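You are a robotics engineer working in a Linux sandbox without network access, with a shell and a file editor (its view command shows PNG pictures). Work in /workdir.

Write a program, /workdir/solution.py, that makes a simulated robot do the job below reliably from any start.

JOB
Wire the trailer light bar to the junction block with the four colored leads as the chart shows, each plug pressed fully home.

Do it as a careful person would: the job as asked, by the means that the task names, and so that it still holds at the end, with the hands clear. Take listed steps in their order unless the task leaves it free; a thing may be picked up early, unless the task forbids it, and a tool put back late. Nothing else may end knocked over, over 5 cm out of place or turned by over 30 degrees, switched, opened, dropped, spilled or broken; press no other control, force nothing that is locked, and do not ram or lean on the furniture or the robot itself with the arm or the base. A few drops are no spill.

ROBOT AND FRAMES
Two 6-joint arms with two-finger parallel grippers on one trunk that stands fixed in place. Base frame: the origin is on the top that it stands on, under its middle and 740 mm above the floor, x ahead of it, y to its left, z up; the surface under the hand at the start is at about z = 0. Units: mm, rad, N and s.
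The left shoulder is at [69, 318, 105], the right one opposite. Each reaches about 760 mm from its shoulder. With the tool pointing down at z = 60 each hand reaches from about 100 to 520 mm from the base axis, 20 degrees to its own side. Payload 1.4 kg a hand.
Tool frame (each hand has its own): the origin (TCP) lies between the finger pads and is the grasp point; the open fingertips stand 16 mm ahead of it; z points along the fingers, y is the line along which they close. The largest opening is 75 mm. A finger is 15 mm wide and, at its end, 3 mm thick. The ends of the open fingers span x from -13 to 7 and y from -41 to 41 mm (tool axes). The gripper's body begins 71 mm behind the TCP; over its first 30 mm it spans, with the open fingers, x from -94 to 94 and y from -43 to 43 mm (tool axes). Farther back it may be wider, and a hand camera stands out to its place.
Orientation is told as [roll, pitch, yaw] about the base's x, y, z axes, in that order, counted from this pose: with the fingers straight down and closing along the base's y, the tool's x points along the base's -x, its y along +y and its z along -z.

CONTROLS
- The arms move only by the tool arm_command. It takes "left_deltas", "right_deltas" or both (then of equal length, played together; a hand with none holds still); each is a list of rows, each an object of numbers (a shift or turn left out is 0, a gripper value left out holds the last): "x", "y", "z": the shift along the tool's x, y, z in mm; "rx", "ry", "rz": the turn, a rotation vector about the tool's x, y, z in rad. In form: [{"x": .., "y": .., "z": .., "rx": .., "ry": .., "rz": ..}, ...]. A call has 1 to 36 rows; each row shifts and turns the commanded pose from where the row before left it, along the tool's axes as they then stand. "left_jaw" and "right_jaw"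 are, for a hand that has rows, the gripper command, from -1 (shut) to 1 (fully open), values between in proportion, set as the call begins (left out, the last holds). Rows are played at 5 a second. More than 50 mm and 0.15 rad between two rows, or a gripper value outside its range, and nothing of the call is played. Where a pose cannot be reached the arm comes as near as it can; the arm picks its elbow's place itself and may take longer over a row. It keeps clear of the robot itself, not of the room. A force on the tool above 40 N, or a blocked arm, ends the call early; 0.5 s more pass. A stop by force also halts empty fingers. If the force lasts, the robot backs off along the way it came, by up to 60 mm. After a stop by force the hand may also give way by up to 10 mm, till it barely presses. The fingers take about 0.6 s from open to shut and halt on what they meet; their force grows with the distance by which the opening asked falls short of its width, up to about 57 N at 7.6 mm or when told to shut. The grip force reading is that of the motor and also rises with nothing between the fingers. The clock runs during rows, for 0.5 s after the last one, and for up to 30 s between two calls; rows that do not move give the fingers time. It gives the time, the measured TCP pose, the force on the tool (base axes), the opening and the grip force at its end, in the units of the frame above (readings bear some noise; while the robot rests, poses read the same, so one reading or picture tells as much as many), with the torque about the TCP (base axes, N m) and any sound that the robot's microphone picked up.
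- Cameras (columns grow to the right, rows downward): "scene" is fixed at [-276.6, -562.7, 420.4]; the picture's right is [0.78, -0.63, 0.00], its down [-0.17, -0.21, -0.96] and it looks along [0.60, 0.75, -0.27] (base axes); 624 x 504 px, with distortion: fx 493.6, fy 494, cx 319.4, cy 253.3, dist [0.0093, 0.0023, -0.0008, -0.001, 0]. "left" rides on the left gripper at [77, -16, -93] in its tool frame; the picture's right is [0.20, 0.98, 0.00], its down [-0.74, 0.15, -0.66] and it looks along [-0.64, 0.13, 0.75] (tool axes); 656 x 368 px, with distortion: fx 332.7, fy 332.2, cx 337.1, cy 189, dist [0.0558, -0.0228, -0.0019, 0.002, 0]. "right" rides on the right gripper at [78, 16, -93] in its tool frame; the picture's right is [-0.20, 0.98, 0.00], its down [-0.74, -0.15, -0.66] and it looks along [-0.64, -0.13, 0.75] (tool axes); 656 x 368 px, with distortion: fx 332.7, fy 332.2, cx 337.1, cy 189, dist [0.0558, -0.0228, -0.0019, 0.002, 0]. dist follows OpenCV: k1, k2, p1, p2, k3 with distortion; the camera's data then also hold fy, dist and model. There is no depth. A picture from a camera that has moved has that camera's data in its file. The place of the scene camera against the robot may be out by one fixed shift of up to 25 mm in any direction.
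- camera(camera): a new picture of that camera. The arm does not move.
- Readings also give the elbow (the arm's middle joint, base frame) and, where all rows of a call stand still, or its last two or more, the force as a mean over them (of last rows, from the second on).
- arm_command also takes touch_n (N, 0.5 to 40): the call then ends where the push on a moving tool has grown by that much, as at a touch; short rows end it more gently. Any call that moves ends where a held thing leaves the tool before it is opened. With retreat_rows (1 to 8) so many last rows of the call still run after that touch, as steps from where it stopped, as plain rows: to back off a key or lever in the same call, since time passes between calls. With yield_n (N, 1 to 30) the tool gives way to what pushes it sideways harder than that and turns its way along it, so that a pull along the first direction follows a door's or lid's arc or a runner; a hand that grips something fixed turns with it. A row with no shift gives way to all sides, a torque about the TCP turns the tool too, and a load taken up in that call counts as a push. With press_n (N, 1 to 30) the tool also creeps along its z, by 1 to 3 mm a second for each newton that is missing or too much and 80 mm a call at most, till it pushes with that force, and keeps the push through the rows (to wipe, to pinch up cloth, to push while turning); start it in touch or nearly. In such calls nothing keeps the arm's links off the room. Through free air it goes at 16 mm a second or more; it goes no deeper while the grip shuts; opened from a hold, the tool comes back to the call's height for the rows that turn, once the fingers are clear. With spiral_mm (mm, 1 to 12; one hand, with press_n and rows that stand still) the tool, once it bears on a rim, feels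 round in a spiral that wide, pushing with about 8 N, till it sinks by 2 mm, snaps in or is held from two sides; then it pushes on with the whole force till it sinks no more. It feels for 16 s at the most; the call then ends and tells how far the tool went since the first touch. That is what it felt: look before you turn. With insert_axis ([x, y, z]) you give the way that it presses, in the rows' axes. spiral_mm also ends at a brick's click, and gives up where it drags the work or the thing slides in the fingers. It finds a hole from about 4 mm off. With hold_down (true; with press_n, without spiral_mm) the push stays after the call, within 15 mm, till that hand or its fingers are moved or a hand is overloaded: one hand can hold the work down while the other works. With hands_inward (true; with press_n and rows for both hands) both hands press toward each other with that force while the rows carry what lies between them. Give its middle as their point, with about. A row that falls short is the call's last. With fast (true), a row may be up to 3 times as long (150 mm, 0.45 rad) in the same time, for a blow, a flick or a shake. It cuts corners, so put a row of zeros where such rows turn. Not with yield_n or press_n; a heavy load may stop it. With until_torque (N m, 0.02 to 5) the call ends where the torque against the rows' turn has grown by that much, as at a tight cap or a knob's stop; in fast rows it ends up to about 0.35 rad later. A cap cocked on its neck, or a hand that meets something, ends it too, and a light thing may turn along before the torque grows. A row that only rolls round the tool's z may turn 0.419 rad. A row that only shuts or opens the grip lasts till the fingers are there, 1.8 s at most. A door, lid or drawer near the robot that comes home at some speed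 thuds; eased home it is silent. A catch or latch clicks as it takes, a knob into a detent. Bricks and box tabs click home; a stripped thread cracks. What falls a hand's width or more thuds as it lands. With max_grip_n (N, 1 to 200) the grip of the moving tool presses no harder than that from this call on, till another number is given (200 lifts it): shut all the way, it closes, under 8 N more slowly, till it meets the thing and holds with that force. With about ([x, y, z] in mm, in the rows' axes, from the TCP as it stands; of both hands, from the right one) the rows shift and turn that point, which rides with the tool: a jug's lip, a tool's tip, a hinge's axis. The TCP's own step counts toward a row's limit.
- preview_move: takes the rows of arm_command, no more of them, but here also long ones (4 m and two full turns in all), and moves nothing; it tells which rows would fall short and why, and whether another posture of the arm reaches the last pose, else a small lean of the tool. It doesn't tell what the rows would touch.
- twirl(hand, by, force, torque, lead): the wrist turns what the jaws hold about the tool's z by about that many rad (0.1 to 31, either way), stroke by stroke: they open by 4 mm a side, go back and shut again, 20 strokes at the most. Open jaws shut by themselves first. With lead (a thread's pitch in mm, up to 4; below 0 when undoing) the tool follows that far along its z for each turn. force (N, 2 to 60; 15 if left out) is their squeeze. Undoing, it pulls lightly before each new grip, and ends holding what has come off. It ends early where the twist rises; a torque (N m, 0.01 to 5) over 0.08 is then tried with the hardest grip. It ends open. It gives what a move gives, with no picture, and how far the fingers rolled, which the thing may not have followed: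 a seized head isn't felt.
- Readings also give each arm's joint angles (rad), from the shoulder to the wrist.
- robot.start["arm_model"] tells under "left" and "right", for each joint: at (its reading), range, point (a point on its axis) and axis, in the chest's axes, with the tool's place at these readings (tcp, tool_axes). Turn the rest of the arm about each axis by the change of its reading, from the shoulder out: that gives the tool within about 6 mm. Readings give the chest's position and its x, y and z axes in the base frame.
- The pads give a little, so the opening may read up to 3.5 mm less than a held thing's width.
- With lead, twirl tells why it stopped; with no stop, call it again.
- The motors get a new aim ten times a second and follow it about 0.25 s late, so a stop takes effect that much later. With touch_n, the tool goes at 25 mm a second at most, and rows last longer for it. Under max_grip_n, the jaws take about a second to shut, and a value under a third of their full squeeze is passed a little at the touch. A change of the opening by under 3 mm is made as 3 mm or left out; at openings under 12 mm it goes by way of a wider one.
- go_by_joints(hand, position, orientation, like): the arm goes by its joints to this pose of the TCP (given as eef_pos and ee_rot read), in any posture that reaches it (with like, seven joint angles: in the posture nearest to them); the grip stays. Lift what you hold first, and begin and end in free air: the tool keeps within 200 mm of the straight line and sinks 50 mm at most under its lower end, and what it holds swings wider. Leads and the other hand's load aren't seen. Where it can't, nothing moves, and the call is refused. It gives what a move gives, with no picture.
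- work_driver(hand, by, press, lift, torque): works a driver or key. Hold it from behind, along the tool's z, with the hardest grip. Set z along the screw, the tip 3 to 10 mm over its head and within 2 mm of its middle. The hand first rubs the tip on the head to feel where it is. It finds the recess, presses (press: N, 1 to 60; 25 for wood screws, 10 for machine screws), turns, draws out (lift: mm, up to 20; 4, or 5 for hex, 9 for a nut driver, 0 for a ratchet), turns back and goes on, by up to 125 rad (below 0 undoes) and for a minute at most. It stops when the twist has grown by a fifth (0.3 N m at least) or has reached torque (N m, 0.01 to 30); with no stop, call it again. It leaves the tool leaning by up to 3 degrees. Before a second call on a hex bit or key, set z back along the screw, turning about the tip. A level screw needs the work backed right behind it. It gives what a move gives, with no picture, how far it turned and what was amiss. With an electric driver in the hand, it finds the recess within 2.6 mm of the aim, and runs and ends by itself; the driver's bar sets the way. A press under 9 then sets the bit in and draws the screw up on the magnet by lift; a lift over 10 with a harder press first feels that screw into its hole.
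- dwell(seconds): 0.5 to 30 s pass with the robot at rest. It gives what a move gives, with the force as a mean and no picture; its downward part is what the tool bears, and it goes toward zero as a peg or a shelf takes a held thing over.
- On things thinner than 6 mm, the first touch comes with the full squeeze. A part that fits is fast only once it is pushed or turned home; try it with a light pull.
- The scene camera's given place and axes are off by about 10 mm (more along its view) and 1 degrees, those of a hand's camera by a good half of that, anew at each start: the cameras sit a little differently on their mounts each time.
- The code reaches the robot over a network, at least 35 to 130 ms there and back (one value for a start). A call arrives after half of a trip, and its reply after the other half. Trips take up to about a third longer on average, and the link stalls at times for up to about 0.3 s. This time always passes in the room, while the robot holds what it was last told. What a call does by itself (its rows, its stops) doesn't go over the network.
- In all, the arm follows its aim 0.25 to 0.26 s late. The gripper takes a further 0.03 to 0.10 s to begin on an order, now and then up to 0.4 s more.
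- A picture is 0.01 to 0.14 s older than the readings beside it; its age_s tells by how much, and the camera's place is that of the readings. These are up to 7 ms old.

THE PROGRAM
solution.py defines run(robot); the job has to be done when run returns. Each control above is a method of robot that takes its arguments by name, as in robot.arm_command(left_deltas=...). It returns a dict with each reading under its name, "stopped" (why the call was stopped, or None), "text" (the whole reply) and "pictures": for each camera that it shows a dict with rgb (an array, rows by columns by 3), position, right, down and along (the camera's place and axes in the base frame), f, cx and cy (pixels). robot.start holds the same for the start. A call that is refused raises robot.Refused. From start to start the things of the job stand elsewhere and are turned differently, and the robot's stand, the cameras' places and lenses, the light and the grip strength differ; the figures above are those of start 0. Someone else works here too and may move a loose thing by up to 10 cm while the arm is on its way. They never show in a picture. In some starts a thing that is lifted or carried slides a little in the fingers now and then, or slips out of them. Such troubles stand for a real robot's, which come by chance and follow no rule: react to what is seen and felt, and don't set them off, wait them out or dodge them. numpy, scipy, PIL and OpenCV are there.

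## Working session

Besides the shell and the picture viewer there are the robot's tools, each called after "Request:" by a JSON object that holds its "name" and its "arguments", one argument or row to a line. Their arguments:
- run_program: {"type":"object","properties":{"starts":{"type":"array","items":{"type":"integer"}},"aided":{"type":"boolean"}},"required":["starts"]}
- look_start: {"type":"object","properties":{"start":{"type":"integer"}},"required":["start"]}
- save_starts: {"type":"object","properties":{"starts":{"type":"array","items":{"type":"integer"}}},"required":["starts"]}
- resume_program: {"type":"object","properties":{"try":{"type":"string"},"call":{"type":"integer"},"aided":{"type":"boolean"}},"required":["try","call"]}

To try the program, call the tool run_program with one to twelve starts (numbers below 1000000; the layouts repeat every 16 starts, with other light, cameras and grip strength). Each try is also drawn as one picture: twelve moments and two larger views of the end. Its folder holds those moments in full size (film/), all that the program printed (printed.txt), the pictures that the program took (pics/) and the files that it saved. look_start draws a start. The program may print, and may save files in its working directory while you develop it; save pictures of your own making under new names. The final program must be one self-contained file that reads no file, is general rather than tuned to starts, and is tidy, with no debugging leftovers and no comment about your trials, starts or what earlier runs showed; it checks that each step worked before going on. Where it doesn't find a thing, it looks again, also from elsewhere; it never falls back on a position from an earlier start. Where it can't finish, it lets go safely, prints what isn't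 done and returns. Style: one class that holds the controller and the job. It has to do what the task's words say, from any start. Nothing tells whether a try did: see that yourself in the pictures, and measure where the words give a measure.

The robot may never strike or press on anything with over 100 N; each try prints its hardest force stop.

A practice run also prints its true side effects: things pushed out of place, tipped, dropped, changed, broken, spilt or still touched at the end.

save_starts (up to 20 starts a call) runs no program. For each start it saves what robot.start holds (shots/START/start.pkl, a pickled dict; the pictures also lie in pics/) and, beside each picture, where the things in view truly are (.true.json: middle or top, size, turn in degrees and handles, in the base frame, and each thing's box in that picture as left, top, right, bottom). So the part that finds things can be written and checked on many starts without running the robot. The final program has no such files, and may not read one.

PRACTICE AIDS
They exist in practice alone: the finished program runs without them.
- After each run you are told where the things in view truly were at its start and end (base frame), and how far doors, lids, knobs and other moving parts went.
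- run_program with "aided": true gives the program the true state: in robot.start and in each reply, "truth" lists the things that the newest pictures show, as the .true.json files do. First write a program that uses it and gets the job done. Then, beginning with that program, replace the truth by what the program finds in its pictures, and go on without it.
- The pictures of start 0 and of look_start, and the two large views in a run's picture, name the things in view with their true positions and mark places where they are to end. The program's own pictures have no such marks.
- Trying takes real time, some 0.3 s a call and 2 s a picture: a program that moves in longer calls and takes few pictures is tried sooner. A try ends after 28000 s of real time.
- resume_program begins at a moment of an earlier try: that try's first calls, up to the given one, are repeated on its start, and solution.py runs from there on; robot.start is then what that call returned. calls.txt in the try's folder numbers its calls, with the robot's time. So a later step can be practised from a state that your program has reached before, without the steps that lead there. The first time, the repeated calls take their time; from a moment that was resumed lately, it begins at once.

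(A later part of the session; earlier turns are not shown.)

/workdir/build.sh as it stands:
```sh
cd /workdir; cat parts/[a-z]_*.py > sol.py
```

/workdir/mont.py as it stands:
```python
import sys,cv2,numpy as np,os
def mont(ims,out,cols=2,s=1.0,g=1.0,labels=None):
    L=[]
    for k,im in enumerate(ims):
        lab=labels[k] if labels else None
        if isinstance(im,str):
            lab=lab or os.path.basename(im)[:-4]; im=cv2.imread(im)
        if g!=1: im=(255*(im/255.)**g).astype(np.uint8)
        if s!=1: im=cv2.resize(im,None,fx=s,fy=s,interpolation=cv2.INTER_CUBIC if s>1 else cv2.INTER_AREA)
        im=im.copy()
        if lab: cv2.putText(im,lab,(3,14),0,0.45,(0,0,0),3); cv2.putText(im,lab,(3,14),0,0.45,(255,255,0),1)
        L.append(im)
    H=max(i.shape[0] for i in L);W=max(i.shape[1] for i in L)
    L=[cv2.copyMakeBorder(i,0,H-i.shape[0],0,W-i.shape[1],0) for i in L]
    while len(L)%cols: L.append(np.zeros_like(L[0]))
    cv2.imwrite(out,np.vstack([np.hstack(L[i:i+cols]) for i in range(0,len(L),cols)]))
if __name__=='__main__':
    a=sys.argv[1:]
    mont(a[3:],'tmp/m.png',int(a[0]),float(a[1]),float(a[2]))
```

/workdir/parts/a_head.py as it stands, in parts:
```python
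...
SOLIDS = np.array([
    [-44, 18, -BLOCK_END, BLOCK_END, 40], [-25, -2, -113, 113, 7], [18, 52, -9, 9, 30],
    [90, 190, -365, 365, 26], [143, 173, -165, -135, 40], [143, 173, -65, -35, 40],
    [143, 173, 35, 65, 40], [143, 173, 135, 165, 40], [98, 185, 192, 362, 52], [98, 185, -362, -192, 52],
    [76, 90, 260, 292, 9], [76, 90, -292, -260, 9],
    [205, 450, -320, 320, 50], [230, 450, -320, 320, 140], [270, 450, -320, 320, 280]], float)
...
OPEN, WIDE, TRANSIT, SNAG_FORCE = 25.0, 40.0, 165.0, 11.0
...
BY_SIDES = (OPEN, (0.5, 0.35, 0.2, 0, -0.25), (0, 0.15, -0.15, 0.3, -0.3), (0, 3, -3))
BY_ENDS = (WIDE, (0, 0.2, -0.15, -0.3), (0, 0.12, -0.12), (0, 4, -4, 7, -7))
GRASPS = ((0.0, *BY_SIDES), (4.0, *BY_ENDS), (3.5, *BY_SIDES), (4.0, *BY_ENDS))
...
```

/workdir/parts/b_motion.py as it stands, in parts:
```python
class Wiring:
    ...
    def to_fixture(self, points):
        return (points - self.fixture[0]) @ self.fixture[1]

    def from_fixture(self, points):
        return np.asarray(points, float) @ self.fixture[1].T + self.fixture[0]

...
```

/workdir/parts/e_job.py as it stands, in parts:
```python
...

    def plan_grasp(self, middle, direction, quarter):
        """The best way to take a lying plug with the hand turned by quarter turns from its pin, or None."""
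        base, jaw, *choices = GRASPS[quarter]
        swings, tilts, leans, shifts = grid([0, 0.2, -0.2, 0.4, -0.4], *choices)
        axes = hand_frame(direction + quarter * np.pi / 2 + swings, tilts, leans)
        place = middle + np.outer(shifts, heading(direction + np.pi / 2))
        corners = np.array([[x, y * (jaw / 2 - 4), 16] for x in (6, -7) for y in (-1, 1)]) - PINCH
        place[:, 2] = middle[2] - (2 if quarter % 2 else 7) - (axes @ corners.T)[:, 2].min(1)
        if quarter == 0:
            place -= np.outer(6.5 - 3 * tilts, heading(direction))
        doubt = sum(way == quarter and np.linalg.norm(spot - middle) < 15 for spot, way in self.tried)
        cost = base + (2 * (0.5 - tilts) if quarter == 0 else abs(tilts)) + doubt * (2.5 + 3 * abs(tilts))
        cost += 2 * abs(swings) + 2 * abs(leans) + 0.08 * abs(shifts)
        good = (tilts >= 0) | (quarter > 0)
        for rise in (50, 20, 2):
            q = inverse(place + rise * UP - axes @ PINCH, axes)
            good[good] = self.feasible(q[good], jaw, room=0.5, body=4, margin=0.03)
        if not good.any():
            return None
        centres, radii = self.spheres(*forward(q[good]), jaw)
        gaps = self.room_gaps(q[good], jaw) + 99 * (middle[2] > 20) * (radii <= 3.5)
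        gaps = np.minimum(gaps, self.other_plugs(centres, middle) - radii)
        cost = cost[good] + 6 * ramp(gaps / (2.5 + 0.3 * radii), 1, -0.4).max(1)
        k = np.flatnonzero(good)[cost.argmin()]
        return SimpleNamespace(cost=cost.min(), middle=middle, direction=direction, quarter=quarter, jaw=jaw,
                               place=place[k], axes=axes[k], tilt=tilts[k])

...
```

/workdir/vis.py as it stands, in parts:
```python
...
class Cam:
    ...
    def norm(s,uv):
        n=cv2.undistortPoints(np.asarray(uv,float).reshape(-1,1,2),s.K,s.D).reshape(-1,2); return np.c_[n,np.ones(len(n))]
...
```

```bash
cd /workdir; cat parts/d_plugs.py; cat dev.py; cat stub.py; cat solution.py
```

```text
    # ---------------------------------------------------------- seeing plugs

    def learn_bench(self, views):
        """The bench's colour, against which the leads' colours are judged."""
        points = self.from_fixture([[u, v, 0] for u in range(-140, -60, 8) for v in range(-280, 280, 8)])
        colours = []
        for view in views:
            pixels = self.project(points, self.camera(view))
            u, v = pixels[self.in_picture(pixels)].astype(int).T
            colours.append(view["rgb"][v, u][self.finger_mask(view)[v, u] == 0])
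        self.bench = np.median(np.log(np.vstack(colours) + 1), 0)

    def likeness(self, view, colour):
        """How much each pixel looks like a lead of that colour, from 0 to 1."""
        logs = np.log(cv2.GaussianBlur(view["rgb"], (0, 0), 0.8) + 1) - self.bench
        red, warm, light = logs[..., 0] - logs[..., 1], logs[..., 1] - logs[..., 2], logs[..., 1]
        if colour == "green":
            like = ramp(red + 0.3 * np.maximum(warm - 0.3, 0), -0.22, -0.45) * ramp(warm - red, 0.15, 0.35)
        elif colour == "yellow":
            like = ramp(warm - 0.7 * red, 0.12, 0.4) * ramp(red, -0.45, -0.32) * ramp(red, 0.25, 0.12)
        elif colour == "brown":
            like = ramp(red - 0.35 * warm + 0.05 * light, 0.04, 0.11) * ramp(red, 0.55, 0.4) * ramp(warm, 0.35, 0.2)
        else:
            like = (ramp(red + warm, -0.1, -0.26) * ramp(red, -0.4, -0.3) * ramp(warm, 0.1, 0)
                    * ramp(light, -0.35, 0.05))
        return like.astype(np.float32)

    def finger_mask(self, view, margin=2):
        mask = np.zeros(self.size[::-1], np.uint8)
        for side in (-1, 1):
            sections = (FINGER_SECTIONS + [0, view["opening"] / 2, 0]) * [1, side, 1]
            for pair in zip(sections, sections[1:]):
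                corners = self.project(np.vstack(pair), self.mount)
                cv2.fillConvexPoly(mask, cv2.convexHull(np.round(corners).astype(np.int32)), 1)
        mask[-30:, self.size[0] // 4:] = 1
        return cv2.dilate(mask, np.ones((2 * margin + 1,) * 2))

    def solid_mask(self, view, boxes):
        """The pixels that boxes of the fixture's frame cover."""
        mask, camera = np.zeros(self.size[::-1], np.uint8), self.camera(view)
        for u0, u1, v0, v1, top in boxes:
            cuts = np.linspace(v0, v1, int((v1 - v0) / 60) + 2)
            for ends in zip(cuts, cuts[1:]):
                corners = self.from_fixture([[u, v, z] for u in (u0, u1) for v in ends for z in (9, top)])
                if (unit(corners - camera[0]) @ camera[1][:, 2]).min() > 0.25:
                    pixels = np.round(self.project(corners, camera)).astype(np.int32)
                    cv2.fillConvexPoly(mask, cv2.convexHull(pixels), 1)
        return mask

    def clear_of_arm(self, view, point):
        """Tells whether the camera sees point past the robot's own upper arm."""
        shoulder, elbow = linkage(view["q"])[2:4]
        ray = np.linspace(self.camera(view)[0], point, 40)
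        return segment_distance(ray, shoulder - 30 * UP, elbow).min() > 42

    def surface(self, points):
        """The height of the bench or the fixture under points."""
        local = self.to_fixture(points)
        u, v = local[..., 0], local[..., 1]
        height = np.zeros(u.shape)
        for u0, u1, v0, v1, top in SOLIDS:
            height = np.maximum(height, top * ((u > u0) & (u < u1) & (v > v0) & (v < v1)))
        return height + self.fixture[0][2]

    def fit_plug(self, like, hidden, camera, pose_of, spread, widths=(2.0, 0.8)):
        """Fits a plug's outline to a likeness picture; pose_of turns the unknowns into its pose.

        Gives the unknowns and the overlap of outline and picture, from 0 to 1.
        """
        def outline(x, pixels):
            centre, axes = pose_of(x)
            return [hull_distance(self.project(centre + part @ axes.T, camera), pixels) for part in PLUG]

        def errors(x):
            drawn = ramp(np.min(outline(x[:-1], pixels)[:3], 0) - x[-1], width * scale, -width * scale)
            return drawn - seen

        spread = np.append(spread, 0.35)
        x = np.zeros(len(spread))
        for width in widths:
            centre, axes = pose_of(x[:-1])
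            scale = self.lens[0, 0] / max((centre - camera[0]) @ camera[1][:, 2], 60)
            corners = self.project(centre + np.vstack(PLUG) @ axes.T, camera)
            low = np.maximum(corners.min(0) - 6 * scale, 0).astype(int)
            high = np.minimum(corners.max(0) + 6 * scale, self.size).astype(int)
            stride = max(1, int(width * scale / 1.5))
            pixels = np.mgrid[low[0]:max(high[0], low[0]):stride, low[1]:max(high[1], low[1]):stride].reshape(2, -1).T
            parts = outline(x[:-1], pixels)
            near = (np.min(parts[:3], 0) < (3 + width) * scale) & (parts[3] > 0.5 * scale)
            pixels = pixels[near & (hidden[pixels[:, 1], pixels[:, 0]] == 0)]
            if len(pixels) * stride ** 2 < 250 * scale ** 2:
                return x[:-1], 0.0
            seen = like[pixels[:, 1], pixels[:, 0]]
            for _ in range(5):
                e = errors(x)
                jacobian = np.stack([(errors(x + 0.01 * step) - e) / 0.01 for step in np.diag(spread)], 1)
                gain = 2.0 * stride ** 2
                step = np.linalg.solve(gain * jacobian.T @ jacobian + np.eye(len(x)), gain * jacobian.T @ e + x / spread)
                x = np.clip(x - spread * np.clip(step, -0.7, 0.7), -2.5 * spread, 2.5 * spread)
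        drawn = errors(x) + seen
        return x[:-1], np.minimum(drawn, seen).sum() / (np.maximum(drawn, seen).sum() + 1e-6)

    @staticmethod
    def lying(direction, pitch=0.0):
        """The axes of a plug that lies with its pin toward direction."""
        return hand_frame(direction, np.pi / 2 - pitch)

    def find_plugs(self, view, colour, near=None, raised=False):
        """The plugs of a colour that lie on the bench, or on the fixture, as (overlap, middle, pin's direction)."""
        camera, like = self.camera(view), self.likeness(view, colour)
        seated = [(u - 10, u + 10, v - 10, v + 10, SOCKET_Z + 40) for u, v in map(SOCKETS.get, self.seated)]
        hidden = self.finger_mask(view) | self.solid_mask(view, seated + list(SOLIDS[-3:]))
        if not raised:
            hidden |= self.solid_mask(view, SOLIDS[SOLIDS[:, 4] > 20] + [-1, 1, -1, 1, 1])
        x, y = np.mgrid[20:470:2, -250:780:2] if near is None else np.mgrid[-40:41:2, -40:41:2] + near[:2, None, None]
        points = np.stack([x, y, np.zeros(x.shape)], -1)
        points[..., 2] = self.surface(points) + 7
        pixels = self.project(points, camera)
        valid = self.in_picture(pixels) & (unit(points - camera[0])[..., 2] < -0.55) & (np.hypot(x, y) > 60)
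        valid &= (points[..., 2] > self.fixture[0][2] + 25) == raised
        top = sample(cv2.GaussianBlur(like * (1 - hidden), (0, 0), 1), pixels) * valid
        core = cv2.GaussianBlur(top, (0, 0), 2.0)
        score = core - cv2.GaussianBlur(top, (0, 0), 8.0)
        peaks = np.argwhere((core > 0.55) & (score > 0.25) & (score == cv2.dilate(score, np.ones((9, 9)))))

        def attempt(middle, direction):
            fit, overlap = self.fit_plug(like, hidden, camera, lambda x: (middle + x[:3], self.lying(direction + x[3], x[4])),
                                         [8, 8, 0.5, 0.4, 0.03], (3.0, 1.8, 0.8))
            return overlap, middle + fit[:3], direction + fit[3]

        found = []
        for i, j in sorted(peaks, key=lambda p: -score[tuple(p)])[:8]:
            start = points[i, j]
            offsets = points[..., :2] - start[:2]
            weight = top * np.exp(-(offsets ** 2).sum(-1) / 500)
            axis = np.angle((weight * (offsets @ [1, 1j]) ** 2).sum()) / 2
            best = max((attempt(start, axis + swing) for swing in (0, np.pi)), key=lambda t: t[0])
            if 0.4 < best[0] < 0.8:
                best = max([best] + [attempt(start, axis + swing) for swing in (0.9, 2.2, -0.9, -2.2)], key=lambda t: t[0])
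            if best[0] > 0.5:
                best = max(best, attempt(best[1], best[2] + np.pi), key=lambda t: t[0])
            found.append(best)
        plugs = []
        for plug in sorted(found, key=lambda t: -t[0]):
            shown = self.project(plug[1] + np.outer([-12, 0, 12], heading(plug[2])), camera)
            whole = self.in_picture(shown).all() and not sample(hidden, shown).any() and self.clear_of_arm(view, plug[1])
            if whole and plug[0] > 0.66 and all(np.linalg.norm(plug[1] - other[1]) > 12 for other in plugs):
                plugs.append(plug)
        return plugs

    @staticmethod
    def outline(ball, axes, eye):
        """Points on the edges of plugs, given by the middle of the pin's round end, and the edges' normals."""
        ball, (front, side, axis) = ball[:, None], np.moveaxis(axes[:, None], -1, 0)
        sight = unit(ball - eye)
        across = unit(np.cross(side, sight))
        upper = 7 * front * np.sign((sight * axis).sum(-1, keepdims=True))
        far = np.sign((sight * side).sum(-1, keepdims=True))
        nose, rear = ball - (BALL - SHOULDER_Z) * axis, ball - (BALL + SHOULDER_Z) * axis
        arc = np.linspace(-1.35, 1.35, 7)[:, None]
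        outward = np.cos(arc) * across + np.sin(arc) * side
        edges = [(ball + PIN_RADIUS * outward, outward),
                 (nose + upper + np.c_[[-5, -4, -3, 3, 4, 5]] * side, across),
                 (rear - upper + np.c_[[-5.5, -5, 5, 5.5]] * side, across),
                 (rear + upper + np.c_[[-4.5, -2, 2, 4.5]] * side, across)]
        for sign in (-1, 1):
            edges.append((rear - np.c_[[5.5, 7.5, 9.3]] * axis + sign * np.c_[[3.4, 3.05, 2.7]] * side, side))
            edges.append((nose - np.c_[[1.5, 3.5, 5.5]] * axis + sign * (7 * side + 5 * far * front), side))
        return (np.concatenate([points for points, _ in edges], 1),
                np.concatenate([np.broadcast_to(normals, points.shape) for points, normals in edges], 1))

    def match_edges(self, view, camera, pose_of, guess, spread):
        """Fits a plug's edges to a picture; gives the unknowns and the edges' strength, from 0 to 1."""
        image = np.log(cv2.GaussianBlur(view["rgb"], (0, 0), 0.7) + 12)

        def strength(x):
            points, normals = self.outline(*pose_of(x), camera[0])
            reach = np.linalg.norm(points - camera[0], axis=-1, keepdims=True) / 300 * normals
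            inner, outer = (cv2.remap(image, self.project(points + step, camera).astype(np.float32), None,
                                      cv2.INTER_LINEAR, borderMode=cv2.BORDER_REPLICATE) for step in (-reach, reach))
            contrast = np.linalg.norm(inner - outer, axis=-1)
            return (contrast / (contrast + 0.3)).mean(1)

        x = guess + 1.3 * np.multiply(spread, self.random.normal(size=(12000, len(guess))))
        for shrink in (0.3, 0.12, 0.05, 0):
            merit = 130 * strength(x) - (((x - guess) / spread) ** 2).sum(1)
            x = np.repeat(x[np.argsort(-merit)[:40]], 60, 0)
            x += shrink * np.multiply(spread, self.random.normal(size=x.shape))
        return x[0], strength(x[:1])[0]

    def confirm(self, view, middle, direction, spread=3.0):
        """A lying plug's middle and direction from its edges, and their strength."""
        def pose_of(x):
            return np.c_[x[:, :2], np.full(len(x), middle[2])] + BALL * heading(x[:, 2]), self.lying(x[:, 2])

        fit, strength = self.match_edges(view, self.camera(view), pose_of, np.r_[middle[:2], direction], [spread, spread, 0.08])
        return np.r_[fit[:2], middle[2]], fit[2], strength

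    @staticmethod
    def held(hold):
        """The pin's round end and the plug's axes in the tool frame.

        A hold is x, y and z of that end, and the plug's angle from the fingers toward the camera.
        """
        return hold[..., :3], turn(hold[..., 3:] * [0, 1, 0])

    def held_colour(self, view, hold):
        ball, axes = self.held(hold)
        y, z = grid([-3, 0, 3], [0, 4, 8, 11])
        pixels = self.project(ball + np.c_[np.full(len(y), 7), y, z - BALL] @ axes.T, self.mount)
        return max(CHART, key=lambda c: 0.45 if c == "white" else sample(self.likeness(view, c), pixels).mean())

    def see_hold(self, view, guess, spread):
        return self.match_edges(view, self.mount, self.held, guess, spread)
import sys,pickle,time,traceback; sys.path.insert(0,'/workdir')
from sol import *
np.set_printoptions(precision=3, suppress=True, linewidth=220)
class Dev(Wiring):
    def __init__(s,robot):
        s.f=open('log.txt','w'); s.views=[]; s.calls=0; s.truth=[]; s.t0=time.time()
        s.snaps=[]; s.n=0
        class P:
            start=robot.start; Refused=robot.Refused
            def __getattr__(_,k):
                def f(**a):
                    s.n+=1; return getattr(robot,k)(**a)
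                return f
        super().__init__(P())
    def snap(s,name,*args):
        s.snaps.append(dict(n=s.n,name=name,args=args,state=pickle.dumps({k:v for k,v in s.__dict__.items() if k not in('robot','f','views','snaps','state','t0','truth')})))
        s.say('SNAP',len(s.snaps)-1,'call',s.n,name,[a for a in args if isinstance(a,str)])
    def stand_up(s,*a): s.snap('stand_up',*a); r=super().stand_up(*a); s.say('  GAP',0,r); return r
    def choose(s,colour):
        s.snap('connect',colour,next(n for c,n in ORDER if c==colour and n not in s.seated)); r=super().choose(colour)
        if r is None: s.say('TROUBLE none found')
        return r
    def plan_pivot(s,hold):
        r=super().plan_pivot(hold); s.say('  PIVOT',s.to_fixture(r[1]).round(),'slant',round(np.degrees(hold[3]+np.arcsin(forward(r[0][0])[1][2,0])))); return r
    def say(s,*a): print(*a,file=s.f,flush=True)
    def play(s,commands,**k):
        r=super().play(commands,**k); L=s.state; s.calls+=1
        extra=[l[:160] for l in L['text'].split('\n') if not l.startswith(('stops so far','left_','right_','chest','t:','left joints allow','right joints allow','truth'))]
        fr=sys._getframe(1); names=[]
        while fr and len(names)<2:
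            if fr.f_code.co_name not in('play','follow'): names.append(fr.f_code.co_name)
            fr=fr.f_back
        s.say('   .',len(commands),'<'.join(names),'t',L['t'],'p',s.pose()[0].round(1),'lag',(1000*(s.command-s.reading())).round(0),'F',L['left_ft_force'],'o',L['left_opening'],L['left_gripper_force'],extra or '')
        return r
    def look(s):
        cam=s.robot.camera; got={}
        class R:
            def camera(_,**k): got.update(cam(**k)); return got
        r0=s.robot; s.robot=R()
        try: v=super().look()
        finally: s.robot=r0
        s.truth=got.get('truth',[]); v['id']=len(s.views)
        s.views.append(dict(rgb=cv2.imencode('.png',v['rgb'].astype(np.uint8)[...,::-1])[1],q=v['q'],opening=v['opening'],truth=s.truth,lag=s.command-s.reading(),offset=s.offset.copy(),mount=s.mount,fixture=s.fixture,lens=s.lens.copy(),t=s.state['t'],by=sys._getframe(1).f_code.co_name,seated=dict(s.seated)))
        s.say('  LOOK',v['id'],s.views[-1]['by']); return v
    def shift(s): f=s.fixture[0]; return f-[259.5,270 if f[1]>245 else 220,0]
    def tr(s,colour): return [(np.array(t['centre'])+s.shift(),t.get('tilt')) for t in s.truth if 'plug' in t['name'] and colour in t['name']]
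    def find_plugs(s,view,colour,*a,**k):
        r=super().find_plugs(view,colour,*a,**k)
        if sys._getframe(1).f_code.co_name!='note_plugs': s.say('  find',view['id'],colour,k.get('raised') or '',[(float(round(o,2)),s.to_fixture(c).round().astype(int).tolist(),round(np.degrees(d)%360)) for o,c,d in r],'truth',[(s.to_fixture(c).round().astype(int).tolist(),t) for c,t in s.tr(colour)])
        return r
    def see_hold(s,view,guess,spread):
        h,o=super().see_hold(view,guess,spread); p,R=s.pose(); T=sorted(s.tr(''),key=lambda t:np.linalg.norm(t[0]-p)); s.views[view['id']].update(guess=guess,hold=h,spread=spread)
        ball,ax=s.held(h)
        s.say('  HOLD',view['id'],h[:3].round(1),round(np.degrees(h[3])),'edge',round(o,2),'c',(ball-BALL*ax[:,2]).round(1),'tilt',round(np.degrees(np.arccos(-(R@ax)[2,2]))),'truth',*(((R.T@(T[0][0]-p)).round(1),T[0][1]) if T else '')); return h,o
    def confirm(s,view,m,d,**k):
        r=super().confirm(view,m,d,**k); s.say('  confirm',view['id'],m.round(),r[0].round(),round(r[2],2)); return r
    def pick(s,colour,g):
        s.say('PICK',colour,s.to_fixture(g.middle).round(),round(np.degrees(g.direction)%360),'cost',round(g.cost,2),'angle',round(90-np.degrees(g.tilt)),'lean',round(np.degrees(g.axes[2,1]))); return super().pick(colour,g)
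    def approach(s,colour,g):
        g=super().approach(colour,g); s.say('GRASP q',g.quarter,'cost',round(g.cost,1),'tilt',g.tilt,'lean',round(g.axes[2,1],2),'off',(g.place-g.middle).round(1)); return g
    def insert(s,colour,name,hold,avoid):
        s.snap('insert',colour,name,hold); s.say('INSERT',colour,name); r=super().insert(colour,name,hold,avoid); s.say('DONE' if r else 'FAILED',colour,name,'az',round(np.degrees(avoid[-1])),'t',s.state['t']); return r
    def probe(s,place,axes,ball,depth):
        h=super().probe(place,axes,ball,depth); f=unit(axes[:,0]*[1,1,0]); e=s.where(ball)-place; s.say('  PROBE h',round(h,1),'off',round(e@f,1),round(e@np.cross(UP,f),1),'F',s.state['left_ft_force'][2]); return h
    def press(s,axes,ball,hole):
        r=super().press(axes,ball,hole); s.say('  PRESS',r,s.heard,'depth',round(s.where(ball)[2]-2.5-hole[2],1)); return r
    def trace_ring(s,y,c,centre,least=0.7):
        r=super().trace_ring(y,c,centre,least)
        if least<0.7: s.say('  RING',None if r is None else ((r[0]-centre).round(1),len(r[1])))
        return r
    def lay_down(s,colour):
        s.snap('lay_down',colour); super().lay_down(colour); m,d=s.loose[colour][0]; s.say('LAID',colour,s.to_fixture(m).round(),round(np.degrees(d)))
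    def inspect(s):
        s.snap('inspect'); n=len(s.views); super().inspect(); T={}
        for v in s.views[n:]:
            for t in v['truth']:
                if 'plug' in t['name']:
                    c=s.to_fixture(np.array(t['centre'])+s.shift()); k=min(SOCKETS,key=lambda k:np.hypot(*(c[:2]-SOCKETS[k])))
                    if np.hypot(*(c[:2]-SOCKETS[k]))<6 and c[2]<62: T[k]=(t['name'][0],t['centre'][2],t.get('tilt'))
        s.say('RESULT',len(s.seated),len(T),' '.join(f'{k}:{c}{z:.0f}/{t}' for k,(c,z,t) in sorted(T.items())),'t',s.state['t'])
    def close_on(s,axes):
        n=s.n; super().close_on(axes)
        if s.n>n+1: s.say('SQUARED',s.n-n,s.opening())
    def report(s,t): s.say('TROUBLE',t)
    def save(s):
        st={k:v for k,v in s.robot.start.items() if k!='pictures'}; st['pictures']={'left':s.robot.start['pictures']['left']}
        pickle.dump(dict(start=st,views=s.views,snaps=s.snaps),open('views.pkl','wb')); s.say('real time',round(time.time()-s.t0),'calls',s.calls,'band',s.band*1000)
class Fake:
    def __init__(s,start): s.start=start
def offline(run,cls=Wiring):
    d=pickle.load(open(run+'/views.pkl','rb')); w=cls(Fake(d['start']))
    for v in d['views']: v['rgb']=cv2.imdecode(v['rgb'],1)[...,::-1].astype(np.float32)
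    return w,d['views']

def main(robot,cls=Dev):
    w=cls(robot)
    try: w.run()
    except Exception: w.say(traceback.format_exc())
    w.save()

def resume(robot,run,k,then,cls=Dev):
    d=pickle.load(open('/workdir/runs/'+run+'/views.pkl','rb')); sn=d['snaps'][k]
    now=robot.start
    class R:
        start=d['start']; Refused=robot.Refused
        def __getattr__(_,k): return getattr(robot,k)
    w=cls(R()); w.__dict__.update(pickle.loads(sn['state'])); w.state=now
    try: then(w,*sn['args'])
    except Exception: w.say(traceback.format_exc())
    w.save()
import sys; sys.path.insert(0,'/workdir')
from dev import *
def run(robot): main(robot)
import sys; sys.path.insert(0,'/workdir')
from dev import *
def go(w,colour,name,*a):
    import sol; sol.ORDER=((colour,name),); w.work()
def run(robot): resume(robot,'022_start20',3,go)
```

```bash
cd /workdir; cat parts/c_vision.py; cat sm.py tl.sh seg.sh vw.py t12.py; ls runs | tail -30
```

```text
    # ---------------------------------------------------------------- camera

    def look(self):
        picture = self.robot.camera(camera="left")["pictures"]["left"]
        return {"rgb": picture["rgb"].astype(np.float32), "q": self.reading(), "opening": self.opening()}

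    def camera(self, view):
        position, axes = forward(view["q"] + self.offset)
        return position + axes @ self.mount[0], axes @ self.mount[1]

    def project(self, points, camera):
        p = (points - camera[0]) @ camera[1]
        depth = np.maximum(p[..., 2], 1.0)
        x, y = np.clip(p[..., 0] / depth, -1.6, 1.6), np.clip(p[..., 1] / depth, -1.6, 1.6)
        k1, k2, p1, p2 = self.distortion[:4]
        r = np.minimum(x * x + y * y, 2.0)
        gain = 1 + r * (k1 + r * k2)
        bent = np.stack([x * gain + 2 * p1 * x * y + p2 * (r + 2 * x * x),
                         y * gain + 2 * p2 * x * y + p1 * (r + 2 * y * y)], -1)
        return bent * np.diag(self.lens)[:2] + self.lens[:2, 2]

    def rays(self, pixels):
        flat = cv2.undistortPoints(np.array(pixels, float).reshape(-1, 1, 2), self.lens, self.distortion)[:, 0]
        return np.column_stack([flat, np.ones(len(flat))])

    @staticmethod
    def cast(rays, camera, height):
        """Where rays of the camera meet the level plane at height."""
        d = np.einsum("...ij,...j->...i", camera[1], rays)
        return camera[0] + d * ((height - camera[0][..., 2:]) / d[..., 2:])

    def in_picture(self, pixels, border=2):
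        return ((pixels > border) & (pixels < np.array(self.size) - 1 - border)).all(-1)

    def top_view(self, image, camera, height, low, high):
        """The picture laid on a level plane at 1 mm a pixel, rows along x, and where it is valid."""
        x, y = np.mgrid[low[0]:high[0], low[1]:high[1]]
        points = np.stack([x, y, np.full(x.shape, height)], -1)
        pixels = self.project(points, camera).astype(np.float32)
        valid = self.in_picture(pixels) & (unit(points - camera[0])[..., 2] < -0.33)
        return cv2.remap(image, pixels, None, cv2.INTER_LINEAR, borderMode=cv2.BORDER_REPLICATE), valid

    # ----------------------------------------------------------- calibration

    @staticmethod
    def yellowness(rgb):
        return np.maximum(np.minimum(rgb[..., 0], 1.15 * rgb[..., 1]) - rgb[..., 2], 0)

    def trace_ring(self, yellow, camera, centre, least=0.7):
        """The middle of a socket's yellow ring and the rays to its rim, or None."""
        spokes = heading(np.arange(32) * np.pi / 16)
        radii = RING_RADIUS + np.arange(-3, 3.01, 0.2)
        for _ in range(3):
            pixels = self.project(centre + spokes[:, None] * radii[:, None], camera)
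            profile = sample(yellow, pixels)
            drop = np.maximum(profile[:, :-2] - profile[:, 2:], 0) ** 3
            reach = (drop * radii[1:-1]).sum(1) / (drop.sum(1) + 1e-6)
            inner, outer = profile[:, :5].mean(1), profile[:, -5:].mean(1)
            clear = self.in_picture(pixels).all(1) & (inner - outer > 12) & (outer < 0.5 * inner)
            design = np.column_stack([spokes[:, :2], np.ones(32)])
            for limit in (1.2, 0.7, 0.45):
                if clear.mean() < least:
                    return None
                weights = design[clear].T @ design[clear] + np.diag([0, 0, 4])
                fit = np.linalg.solve(weights, design[clear].T @ (reach[clear] - RING_RADIUS))
                clear &= abs(design @ fit + RING_RADIUS - reach) < limit
            rim = centre + spokes[clear] * reach[clear, None]
            centre = centre + [fit[0], fit[1], 0]
        if clear.mean() < least or abs(fit[2]) > 1.3:
            return None
        return centre, unit((rim - camera[0]) @ camera[1])

    def find_rings(self, view):
        camera, yellow = self.camera(view), self.yellowness(view["rgb"])
        low = np.array([100, -100])
        top, valid = self.top_view(yellow, camera, SOCKET_Z, low, (560, 650))
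        radius = np.hypot(*np.mgrid[-13:14, -13:14])
        template = np.clip(np.minimum(radius - 4.0, RING_RADIUS - radius) + 0.5, 0, 1).astype(np.float32)
        score = cv2.matchTemplate(top, template, cv2.TM_CCOEFF_NORMED) * valid[13:-13, 13:-13]
        peaks = np.argwhere((score > 0.6) & (score == cv2.dilate(score, np.ones((15, 15)))))
        rings = [self.trace_ring(yellow, camera, np.array([*(low + 13 + p), SOCKET_Z])) for p in peaks[:60]]
        return [ring for ring in rings if ring is not None]

    def name_rings(self, rings):
        """Tells which socket each ring is; finds the fixture from their pattern if it is still unknown."""
        names = list(SOCKETS)
        pattern = np.array([complex(*SOCKETS[name]) for name in names])
        seen = np.array([complex(*centre[:2]) for centre, _ in rings])
        if self.fixture is None:
            guesses = [(seen[i] - pattern[k] * spin, spin)
                       for i in range(len(seen)) for j in range(i) for k in range(8) for m in range(8) if k != m
                       for spin in [(seen[i] - seen[j]) / (pattern[k] - pattern[m])]
                       if abs(abs(spin) - 1) < 0.12 and spin.real > 0.5]
        else:
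            origin, spin = complex(*self.fixture[0][:2]), complex(*self.fixture[1][:2, 0])
            guesses = [(s - p * spin, spin) for s in seen for p in pattern if abs(s - p * spin - origin) < 20]
        best = (0, {}, None)
        for origin, spin in guesses:
            gaps = abs(seen[:, None] - origin - pattern * spin)
            score = np.maximum(1 - (gaps.min(0) / 9) ** 2, 0).sum()
            if score > best[0]:
                found = {names[k]: rings[gaps[:, k].argmin()][1] for k in np.flatnonzero(gaps.min(0) < 9)}
                best = (score, found, (np.array([origin.real, origin.imag, 0]), turn(np.angle(spin) * UP)))
        if self.fixture is None:
            if len(best[1]) < 5:
                return {}
            self.fixture = best[2]
        return best[1]

    def adjust(self):
        """Fits the joints' zeros, the camera's mount and the fixture's place to all sightings."""
        count = len(self.sightings)
        rims = [(i, SOCKETS[name], rays) for i, (_, rings) in enumerate(self.sightings) for name, rays in rings.items()]
        index = np.concatenate([[i] * len(rays) for i, _, rays in rims])
        places = np.concatenate([[(*place, SOCKET_Z)] * len(rays) for _, place, rays in rims])
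        rays = np.concatenate([rays for _, _, rays in rims])
        angles = np.array([q for q, _ in self.sightings])

        def unpack(x):
            return ((self.nominal_mount[0] + x[6:9], self.nominal_mount[1] @ turn(x[9:12])),
                    (x[12:15], turn(x[15] * UP)))

        def errors(x):
            mount, fixture = unpack(x)
            position, axes = forward(angles + x[:6] + x[17:].reshape(-1, 6))
            camera = (position + axes @ mount[0])[index], (axes @ mount[1])[index]
            centres = places @ fixture[1].T + fixture[0]
            miss = np.linalg.norm(self.cast(rays, camera, centres[:, 2:]) - centres, axis=1) - RING_RADIUS - x[16]
            tips = [(unit((tip - mount[0]) @ mount[1]) - ray) / 0.002 for tip, ray in self.tips]
            return np.concatenate([miss * 500 / np.linalg.norm(centres - camera[0], axis=1), *tips])

        spread = np.r_[0.003, 0.008, 0.008, 0.05, 0.02, 0.05, [5] * 3, [0.008] * 3, 1e3, 1e3, 4, 1, 0.2, [0.003] * (6 * count)]
        x = np.r_[self.offset, self.mount[0] - self.nominal_mount[0], turn_between(self.nominal_mount[1], self.mount[1]),
                  self.fixture[0], turn_between(np.eye(3), self.fixture[1])[2], 0, np.zeros(6 * count)]
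        for step in range(7):
            e = errors(x)
            jacobian = np.zeros((len(e), len(x)))
            for k in range(17):
                jacobian[:, k] = (errors(x + 1e-6 * (np.arange(len(x)) == k)) - e) / 1e-6
            for i in range(count):
                rows = np.flatnonzero(index == i)
                jacobian[rows, 17 + 6 * i:23 + 6 * i] = jacobian[rows, :6]
            weighted = jacobian.T / (1 + (e / (2 + 30 * 0.3 ** step)) ** 2)
            x -= np.linalg.solve(weighted @ jacobian + np.diag(spread ** -2), weighted @ e + x / spread ** 2)
        self.offset = x[:6]
        self.mount, self.fixture = unpack(x)

    def learn(self, view):
        rings = self.name_rings(self.find_rings(view))
        if len(rings) >= 2:
            self.sightings.append((view["q"], rings))
            self.adjust()
        return rings

    def find_fingertips(self, views):
        """Sights the fingertips: they are what stays dark in all of the views."""
        red = np.mean([view["rgb"][..., 0] for view in views], 0)
        half = np.mean([view["opening"] for view in views]) / 2
        tips = []
        for side in (-1, 1):
            tip = FINGERTIP * [1, side, 1] + [0, side * half - 0.5, 0]
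            steps = np.arange(-12, 12, 0.25)
            pixels = self.project(tip, self.mount) + np.stack(np.meshgrid(steps, steps), -1)
            patch = sample(red, pixels)
            dark, light = np.percentile(patch[-16:], 15), np.median(patch[:32, 24:72])
            labels = cv2.connectedComponents((patch < 0.55 * dark + 0.45 * light).astype(np.uint8))[1]
            rows, columns = np.nonzero(labels == labels[-1, patch[-1].argmin()])
            end = columns[rows < rows.min() + 8]
            if light > 1.3 * dark and rows.min() > 8 and np.ptp(end) < 45:
                tips.append((tip, unit(self.rays(pixels[rows.min(), int(round(end.mean()))])[0])))
        return tips

import sys,glob,re
for s in sys.argv[1:]:
    run=sorted(glob.glob('/workdir/runs/*_start'+s))[-1] if s.isdigit() else s; print('==',run[-11:]); line=''; prev=None; cnt=0
    def flush():
        global line,prev,cnt
        if line: 
            key=re.sub(r'#\d+|v\d+','',line)
            if key==prev: cnt+=1
            else:
                if cnt: print('   x',cnt)
                print(line[:230]); cnt=0
            prev=key
        line=''
    look=0
    for l in open(run+'/log.txt'):
        l=l.rstrip()
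        if l.startswith('  LOOK'): look=l.split()[1]
        if l.startswith('SNAP') and ('connect' in l or 'inspect' in l):
            flush(); line='#'+l.split()[1]+' '+re.sub(r"[\[\]',]",'',l.split(' ',5)[5])+':'
        elif l.startswith('PICK'):
            m=re.match(r'PICK \w+ \[\s*(\S+?)\.\s+(\S+?)\.\s+(\S+?)\.\] (\d+) cost (\S+) angle (\S+)',l); line+=f' v{look} pick({m[1]},{m[2]}{","+m[3] if int(m[3])>20 else ""} {m[4]}d a{m[6]})'
        elif l.startswith('GRASP') and l.split()[2]!='0': line+=' q'+l.split()[2]
        elif l.startswith('SQUARED'): line+=' sq'+l.split()[1]+'>'+l.split()[2]
        elif l.startswith('  GAP'): line+=' piv'+('' if 'True' in l else '!'+l.split()[1])
        elif l.startswith('TROUBLE'): line+=' !'+re.sub(r'the (\w+ )?plug ','',l[8:])
        elif l.startswith('DONE'): line+=' OK'
        elif l.startswith('FAILED'): line+=' fail'
        elif l.startswith('LAID'): line+=' laid'+re.sub(r'\s+',' ',l.split(' ',2)[2]).replace('.','')
        elif l.startswith(('RESULT','Trace','real')) or re.match(r'\w*Error',l): flush(); line=l
        elif l.startswith(('DRAG','FREE','PULL')): line+=' '+l
        elif 'out of reach' in l: line+=' [reach]'
        elif 'stopped' in l: line+=' [stop:'+('left' if 'left the tool' in l else 'force' if 'force on' in l else 'blocked')+']'
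    flush()
R=$(ls -d /workdir/runs/*_start$1 | tail -1); echo $R; sed -e 's/lag \[[^]]*\] //' -e 's/  */ /g' $R/log.txt | grep -v -E "LOOK|${3:-zzzz}" | cut -c1-${2:-200}
R=$(ls -d /workdir/runs/*_start$1 | tail -1); [ -d "$1" ] && R=$1; awk "/SNAP $2 /{f=1} /SNAP $3 /{exit} f" $R/log.txt | sed -e 's/lag \[[^]]*\] //' -e 's/  */ /g' | grep -v -E "${5:-zzzz}" | cut -c1-${4:-150}
import sys,glob,pickle,cv2,numpy as np
from mont import mont
# vw.py START cols scale ids... [crop x0,y0,x1,y1]
a=sys.argv[1:]
run=sorted(glob.glob('runs/*_start'+a[0]))[-1] if a[0].isdigit() else a[0]
d=pickle.load(open(run+'/views.pkl','rb'))
crop=None; ids=[]
for x in a[3:]:
    if ',' in x: crop=list(map(int,x.split(',')))
    elif '-' in x: i,j=map(int,x.split('-')); ids+=range(i,min(j+1,len(d['views'])))
    else: ids.append(int(x))
ims=[cv2.imdecode(d['views'][i]['rgb'],1) for i in ids]
if crop: ims=[im[crop[1]:crop[3],crop[0]:crop[2]] for im in ims]
mont(ims,'tmp/m.png',int(a[1]),float(a[2]),0.8,[f"{i} {d['views'][i]['by']}" for i in ids])
from dev import *
from mont import mont
def load(run,k):
    w,V=offline(run); d=pickle.load(open(run+'/views.pkl','rb')); w.__dict__.update(pickle.loads(d['snaps'][k]['state'])); return w,V
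if __name__=='__main__':
  ims=[]
  for run,k,colour,ids in (('runs/022_start20',3,'yellow',(13,14,16,17)),('runs/022_start20',20,'green',(82,83,85,86))):
    w,V=load(run,k)
    for i in ids:
        v=V[i]; sh=w.fixture[0]-[259.5,270,0]
        T=[(np.array(t['centre'])+sh,t['tilt']) for t in v['truth'] if 'plug' in t['name'] and colour in t['name'] and t['centre'][2]<40]
        print(i,[(w.to_fixture(c).round(),t) for c,t in T],[(round(o,2),w.to_fixture(c).round()) for o,c,d in w.find_plugs(v,colour)])
        if not T: continue
        m=w.solid_mask(v,SOLIDS[SOLIDS[:, 4] > 20] + [-1, 1, -1, 1, 1]); like=w.likeness(v,colour)
        p=w.project(T[0][0],w.camera(v)).astype(int); im=v['rgb'].copy(); im[...,2]+=80*m
        crop=lambda a: cv2.getRectSubPix(a.astype(np.float32),(90,90),(float(p[0]),float(p[1])))
        ims+=[np.clip(crop(im),0,255).astype(np.uint8)[...,::-1].copy(),cv2.cvtColor((255*crop(like)).astype(np.uint8),cv2.COLOR_GRAY2BGR)]
  mont(ims,'tmp/m.png',8,2,0.8,['']*len(ims))
013_start27
013_start28
013_start29
013_start30
013_start31
014_start17
015_start17
016_start17
017_start17
018_start16
018_start17
018_start18
018_start19
019_start17
020_start17
021_start17
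022_start16
022_start17
022_start18
022_start19
022_start20
022_start21
022_start22
022_start23
023_start17
024_start17
025_start20
026_start20
027_start17
028_start20
```

```bash
cd /workdir; cut -c1-220 runs/028_start20/log.txt | head -70; ls runs/028_start20 runs/028_start20/film
```

```text
SNAP 0 call 49 connect ['yellow', '3']
   . 14 travel<view_of t 91.7 p [324.6 466.9 188.8] lag [ -1. -20.  21. -12.  -6.  17.] F [0.5, 2.1, 0.9] o 25.0 0.0 
  LOOK 0 view_of
PICK yellow [ 81. 155.   7.] 263 cost 7.02 angle 107 lean -7
   . 16 travel<approach t 99.9 p [327.2 428.6  77.4] lag [ 8.  7. 15. -9.  9. -3.] F [1.1, 0.7, 1.1] o 40.1 0.1 
  LOOK 1 approach
  find 1 yellow  [] truth [([156, 151, 54], 1), ([80, 153, 11], 77)]
  confirm 1 [337. 427.  10.] [342. 427.  10.] 0.6
TROUBLE the yellow plug is out of reach
   . 1 unload<let_go t 101.7 p [327.1 428.   76.7] lag [-2. -0. -3.  2. -1. -2.] F [-2.8, -0.4, -0.1] o 40.1 0.0 
   . 1 grip<let_go t 102.9 p [326.9 428.4  76.7] lag [-0. -0. -3.  2. -0. -1.] F [-0.7, -1.3, -0.9] o 40.1 0.0 
SNAP 1 call 55 connect ['yellow', '3']
   . 15 travel<view_of t 109.0 p [316.5 398.9 188.6] lag [  7. -10.  11.   6.  10. -13.] F [0.4, -0.5, 1.5] o 25.0 0.0 
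  LOOK 2 view_of
PICK yellow [ 82. 154.   7.] 262 cost 11.19 angle 107 lean -7
   . 15 travel<approach t 116.0 p [327.7 427.7  77.1] lag [-1.  7. 13. -9. -4.  8.] F [-0.8, 0.2, 0.6] o 40.1 0.0 
  LOOK 3 approach
  find 3 yellow  [] truth [([156, 151, 54], 1), ([80, 153, 11], 77)]
  confirm 3 [338. 426.  10.] [342. 427.  10.] 0.6
TROUBLE the yellow plug is out of reach
   . 1 unload<let_go t 117.8 p [327.4 428.1  76.7] lag [ 1. -2.  0. -1. -0.  0.] F [-0.8, 0.5, 0.7] o 40.1 0.0 
   . 1 grip<let_go t 119.0 p [327.4 428.1  76.7] lag [ 1. -2.  1. -1. -0.  0.] F [-1.1, -0.6, -0.1] o 40.1 0.1 
SNAP 2 call 61 connect ['yellow', '3']
   . 15 travel<view_of t 125.1 p [317.9 398.5 188.3] lag [  9. -11.  10.   7.  10.  -4.] F [1.8, -0.9, 1.1] o 25.0 0.0 
  LOOK 4 view_of
PICK yellow [ 82. 154.   7.] 262 cost 14.53 angle 107 lean -7
   . 15 travel<approach t 132.2 p [328.4 425.8  77.4] lag [ -7.   8.  14. -10.  -4.   4.] F [1.4, 1.3, 0.1] o 40.1 0.0 
  LOOK 5 approach
  find 5 yellow  [] truth [([156, 151, 54], 1), ([80, 153, 11], 77)]
  confirm 5 [338. 425.  10.] [342. 428.  10.] 0.6
TROUBLE the yellow plug is out of reach
   . 1 unload<let_go t 134.0 p [328.2 425.2  77. ] lag [-2. -0. -1. -0. -0. -1.] F [-0.4, -1.4, -0.5] o 40.1 0.0 
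   . 1 grip<let_go t 135.2 p [328.2 425.2  77. ] lag [-2. -0. -1. -0. -0. -1.] F [0.5, -0.6, -0.9] o 40.1 0.1 
SNAP 3 call 67 connect ['yellow', '3']
   . 15 travel<view_of t 141.3 p [318.3 397.7 188.4] lag [  9. -10.  10.   9.  12.  -4.] F [2.3, -0.8, 0.3] o 25.0 0.1 
  LOOK 6 view_of
PICK yellow [ 82. 154.   7.] 262 cost 17.87 angle 107 lean -7
   . 15 travel<approach t 148.4 p [327.8 428.5  77.5] lag [-0. 10. 12. -6. -6.  9.] F [0.7, 0.0, 1.2] o 40.1 0.1 
  LOOK 7 approach
  find 7 yellow  [(0.95, [87, 157, 7], 258)] truth [([156, 151, 54], 1), ([80, 153, 11], 77)]
TROUBLE the yellow plug is out of reach
   . 1 unload<let_go t 149.9 p [327.3 428.3  77. ] lag [ 0. -1. -1. -1. -0.  0.] F [-1.6, -1.3, -1.5] o 40.1 0.1 
   . 1 grip<let_go t 151.2 p [327.4 428.3  77. ] lag [ 0. -0. -1. -0. -0.  0.] F [-1.3, -0.7, -0.8] o 40.1 0.0 
SNAP 4 call 73 connect ['yellow', '3']
   . 15 travel<view_of t 157.2 p [323.3 400.1 188.8] lag [  6. -10.   9.   7.   9.  -8.] F [1.8, 0.5, 1.5] o 25.0 0.1 
  LOOK 8 view_of
PICK yellow [ 82. 154.   7.] 262 cost 21.4 angle 107 lean -7
   . 15 travel<approach t 164.3 p [327.3 427.3  77.4] lag [-2. 15.  5. -3. -5.  4.] F [0.4, 0.7, 1.3] o 40.1 0.0 
  LOOK 9 approach
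  find 9 yellow  [(0.95, [87, 157, 7], 258)] truth [([156, 151, 54], 1), ([80, 153, 11], 77)]
TROUBLE the yellow plug is out of reach
   . 1 unload<let_go t 165.9 p [327.3 427.1  77.3] lag [-1. -0.  0. -1. -1. -1.] F [-0.9, -1.3, -1.4] o 40.1 0.0 
   . 1 grip<let_go t 167.1 p [327.3 427.2  77.3] lag [-0.  0. -0.  0.  0.  0.] F [-1.4, 0.1, -0.6] o 40.1 0.2 
SNAP 5 call 79 connect ['yellow', '3']
   . 15 travel<view_of t 173.2 p [322.7 399.6 189.4] lag [ 5. -8.  8.  5.  9. -7.] F [1.6, 0.8, 1.0] o 25.0 0.0 
  LOOK 10 view_of
PICK yellow [ 82. 154.   7.] 262 cost 24.39 angle 107 lean -7
   . 15 travel<approach t 180.3 p [329.4 427.3  77.7] lag [-5.  5. 16. -6. -3.  5.] F [0.0, -0.2, 1.8] o 40.1 0.0 
  LOOK 11 approach
  find 11 yellow  [(0.95, [87, 155, 7], 258)] truth [([156, 151, 54], 1), ([80, 153, 11], 77)]
TROUBLE the yellow plug is out of reach
   . 1 unload<let_go t 181.9 p [329.7 427.3  77.1] lag [-0. -3.  0.  1.  1. -1.] F [-2.0, -1.9, -1.7] o 40.1 0.1 
   . 1 grip<let_go t 183.1 p [329.8 427.3  77.2] lag [-0. -3.  1.  1.  1. -1.] F [-1.6, -1.1, -0.5] o 40.1 0.0 
SNAP 6 call 85 connect ['yellow', '3']
   . 15 travel<view_of t 189.2 p [323.4 398.8 189.9] lag [ 8. -6. 10.  7. 11. -5.] F [2.0, -0.6, 1.0] o 25.0 0.0 
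  LOOK 12 view_of
PICK yellow [ 82. 154.   7.] 262 cost 28.0 angle 107 lean -7
   . 15 travel<approach t 196.7 p [327.2 427.6  77. ] lag [-2. 10.  9. -5. -6.  9.] F [-1.8, -0.1, 0.4] o 40.1 0.0 
  LOOK 13 approach
  find 13 yellow  [(0.94, [87, 156, 7], 258)] truth [([156, 151, 54], 1), ([80, 153, 11], 77)]
runs/028_start20:
calls.txt
film
film.png
log.txt
pics
printed.txt
solution.py
views.pkl

runs/028_start20/film:
00_86s.png
01_92s.png
02_109s.png
03_116s.png
04_125s.png
05_132s.png
06_150s.png
07_164s.png
08_173s.png
09_183s.png
10_213s.png
11_215s.png
```

```bash
cd /workdir; python vw.py runs/028_start20 2 1.2 0 1 6 7
```

```text
(no output)
```

View /workdir/tmp/m.png

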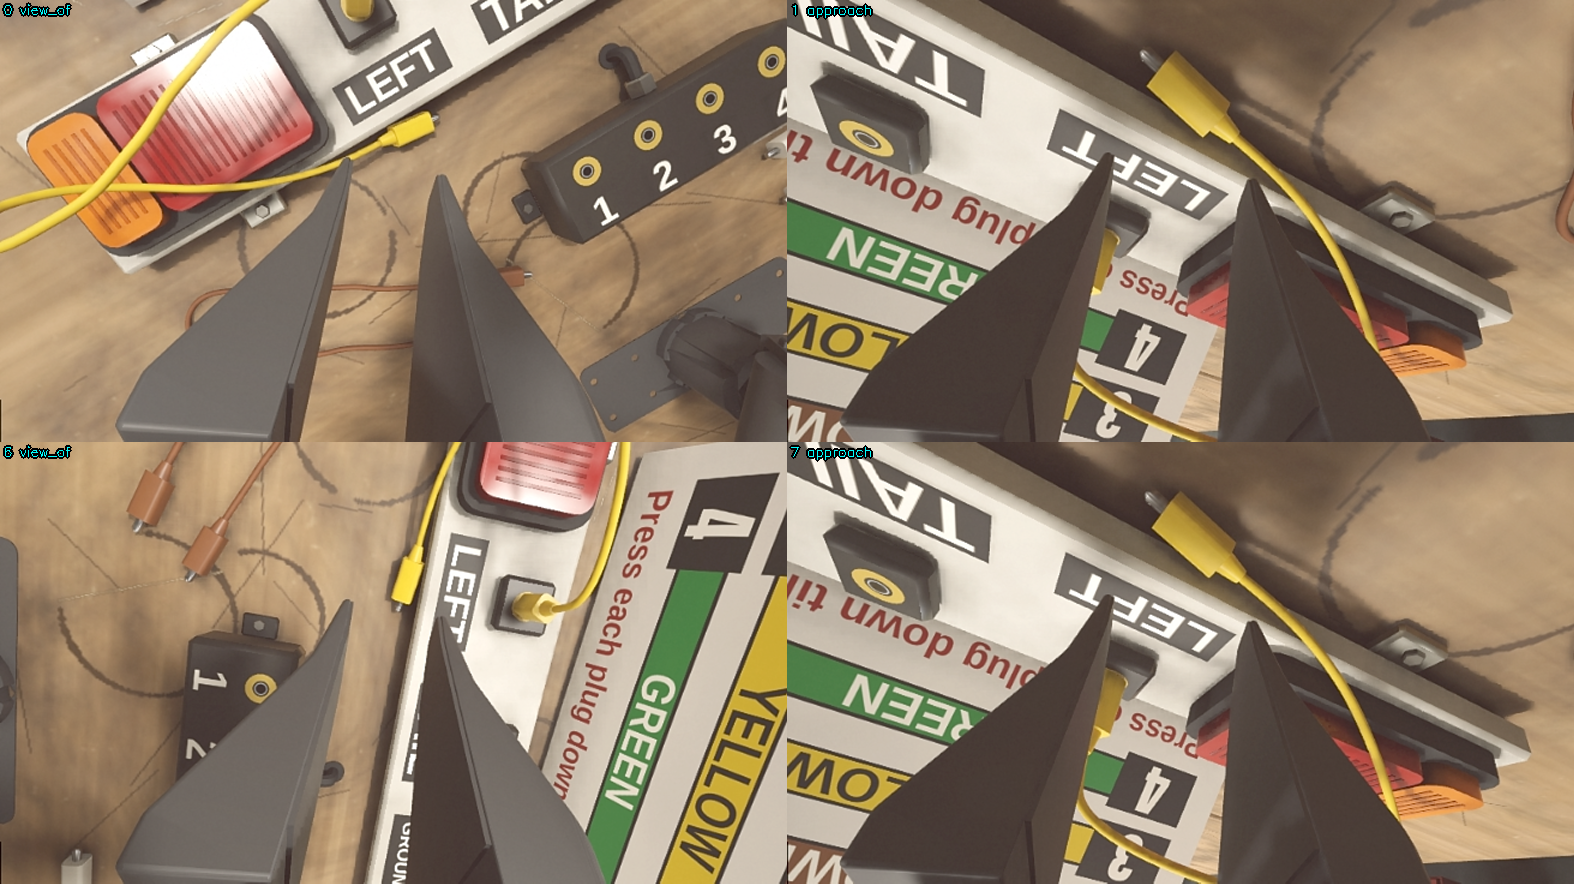

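```bash
cd /workdir; python - <<'E'
import re
p='parts/e_job.py'; s=open(p).read()
s=s.replace('''    def plan_grasp(self, middle, direction, quarter):
        """The best way to take a lying plug with the hand turned by quarter turns from its pin, or None."""
        base, jaw, *choices = GRASPS[quarter]
''','''    def off_walls(self, middle):
        """A plug that seems to reach into a wall is tilted by its lead, and lies farther out."""
        local = self.to_fixture(middle)
        for box in SOLIDS[SOLIDS[:, 4] > local[2] + 10]:
            away = local[:2] - np.clip(local[:2], box[[0, 2]], box[[1, 3]])
            local[:2] += away * max(8.5 / (np.linalg.norm(away) + 1e-6) - 1, 0)
        return self.from_fixture(local)

    def plan_grasp(self, middle, direction, quarter):
        """The best way to take a lying plug with the hand turned by quarter turns from its pin, or None."""
        middle = self.off_walls(middle)
        base, jaw, *choices = GRASPS[quarter]
''')
open(p,'w').write(s)
p='parts/a_head.py'; s=open(p).read()
s=s.replace("BY_ENDS = (WIDE, (0, 0.2, -0.15, -0.3),","BY_ENDS = (WIDE, (0, 0.2, -0.15, -0.3, -0.45),")
open(p,'w').write(s)
E
sh build.sh
```

```text
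(no output)
```

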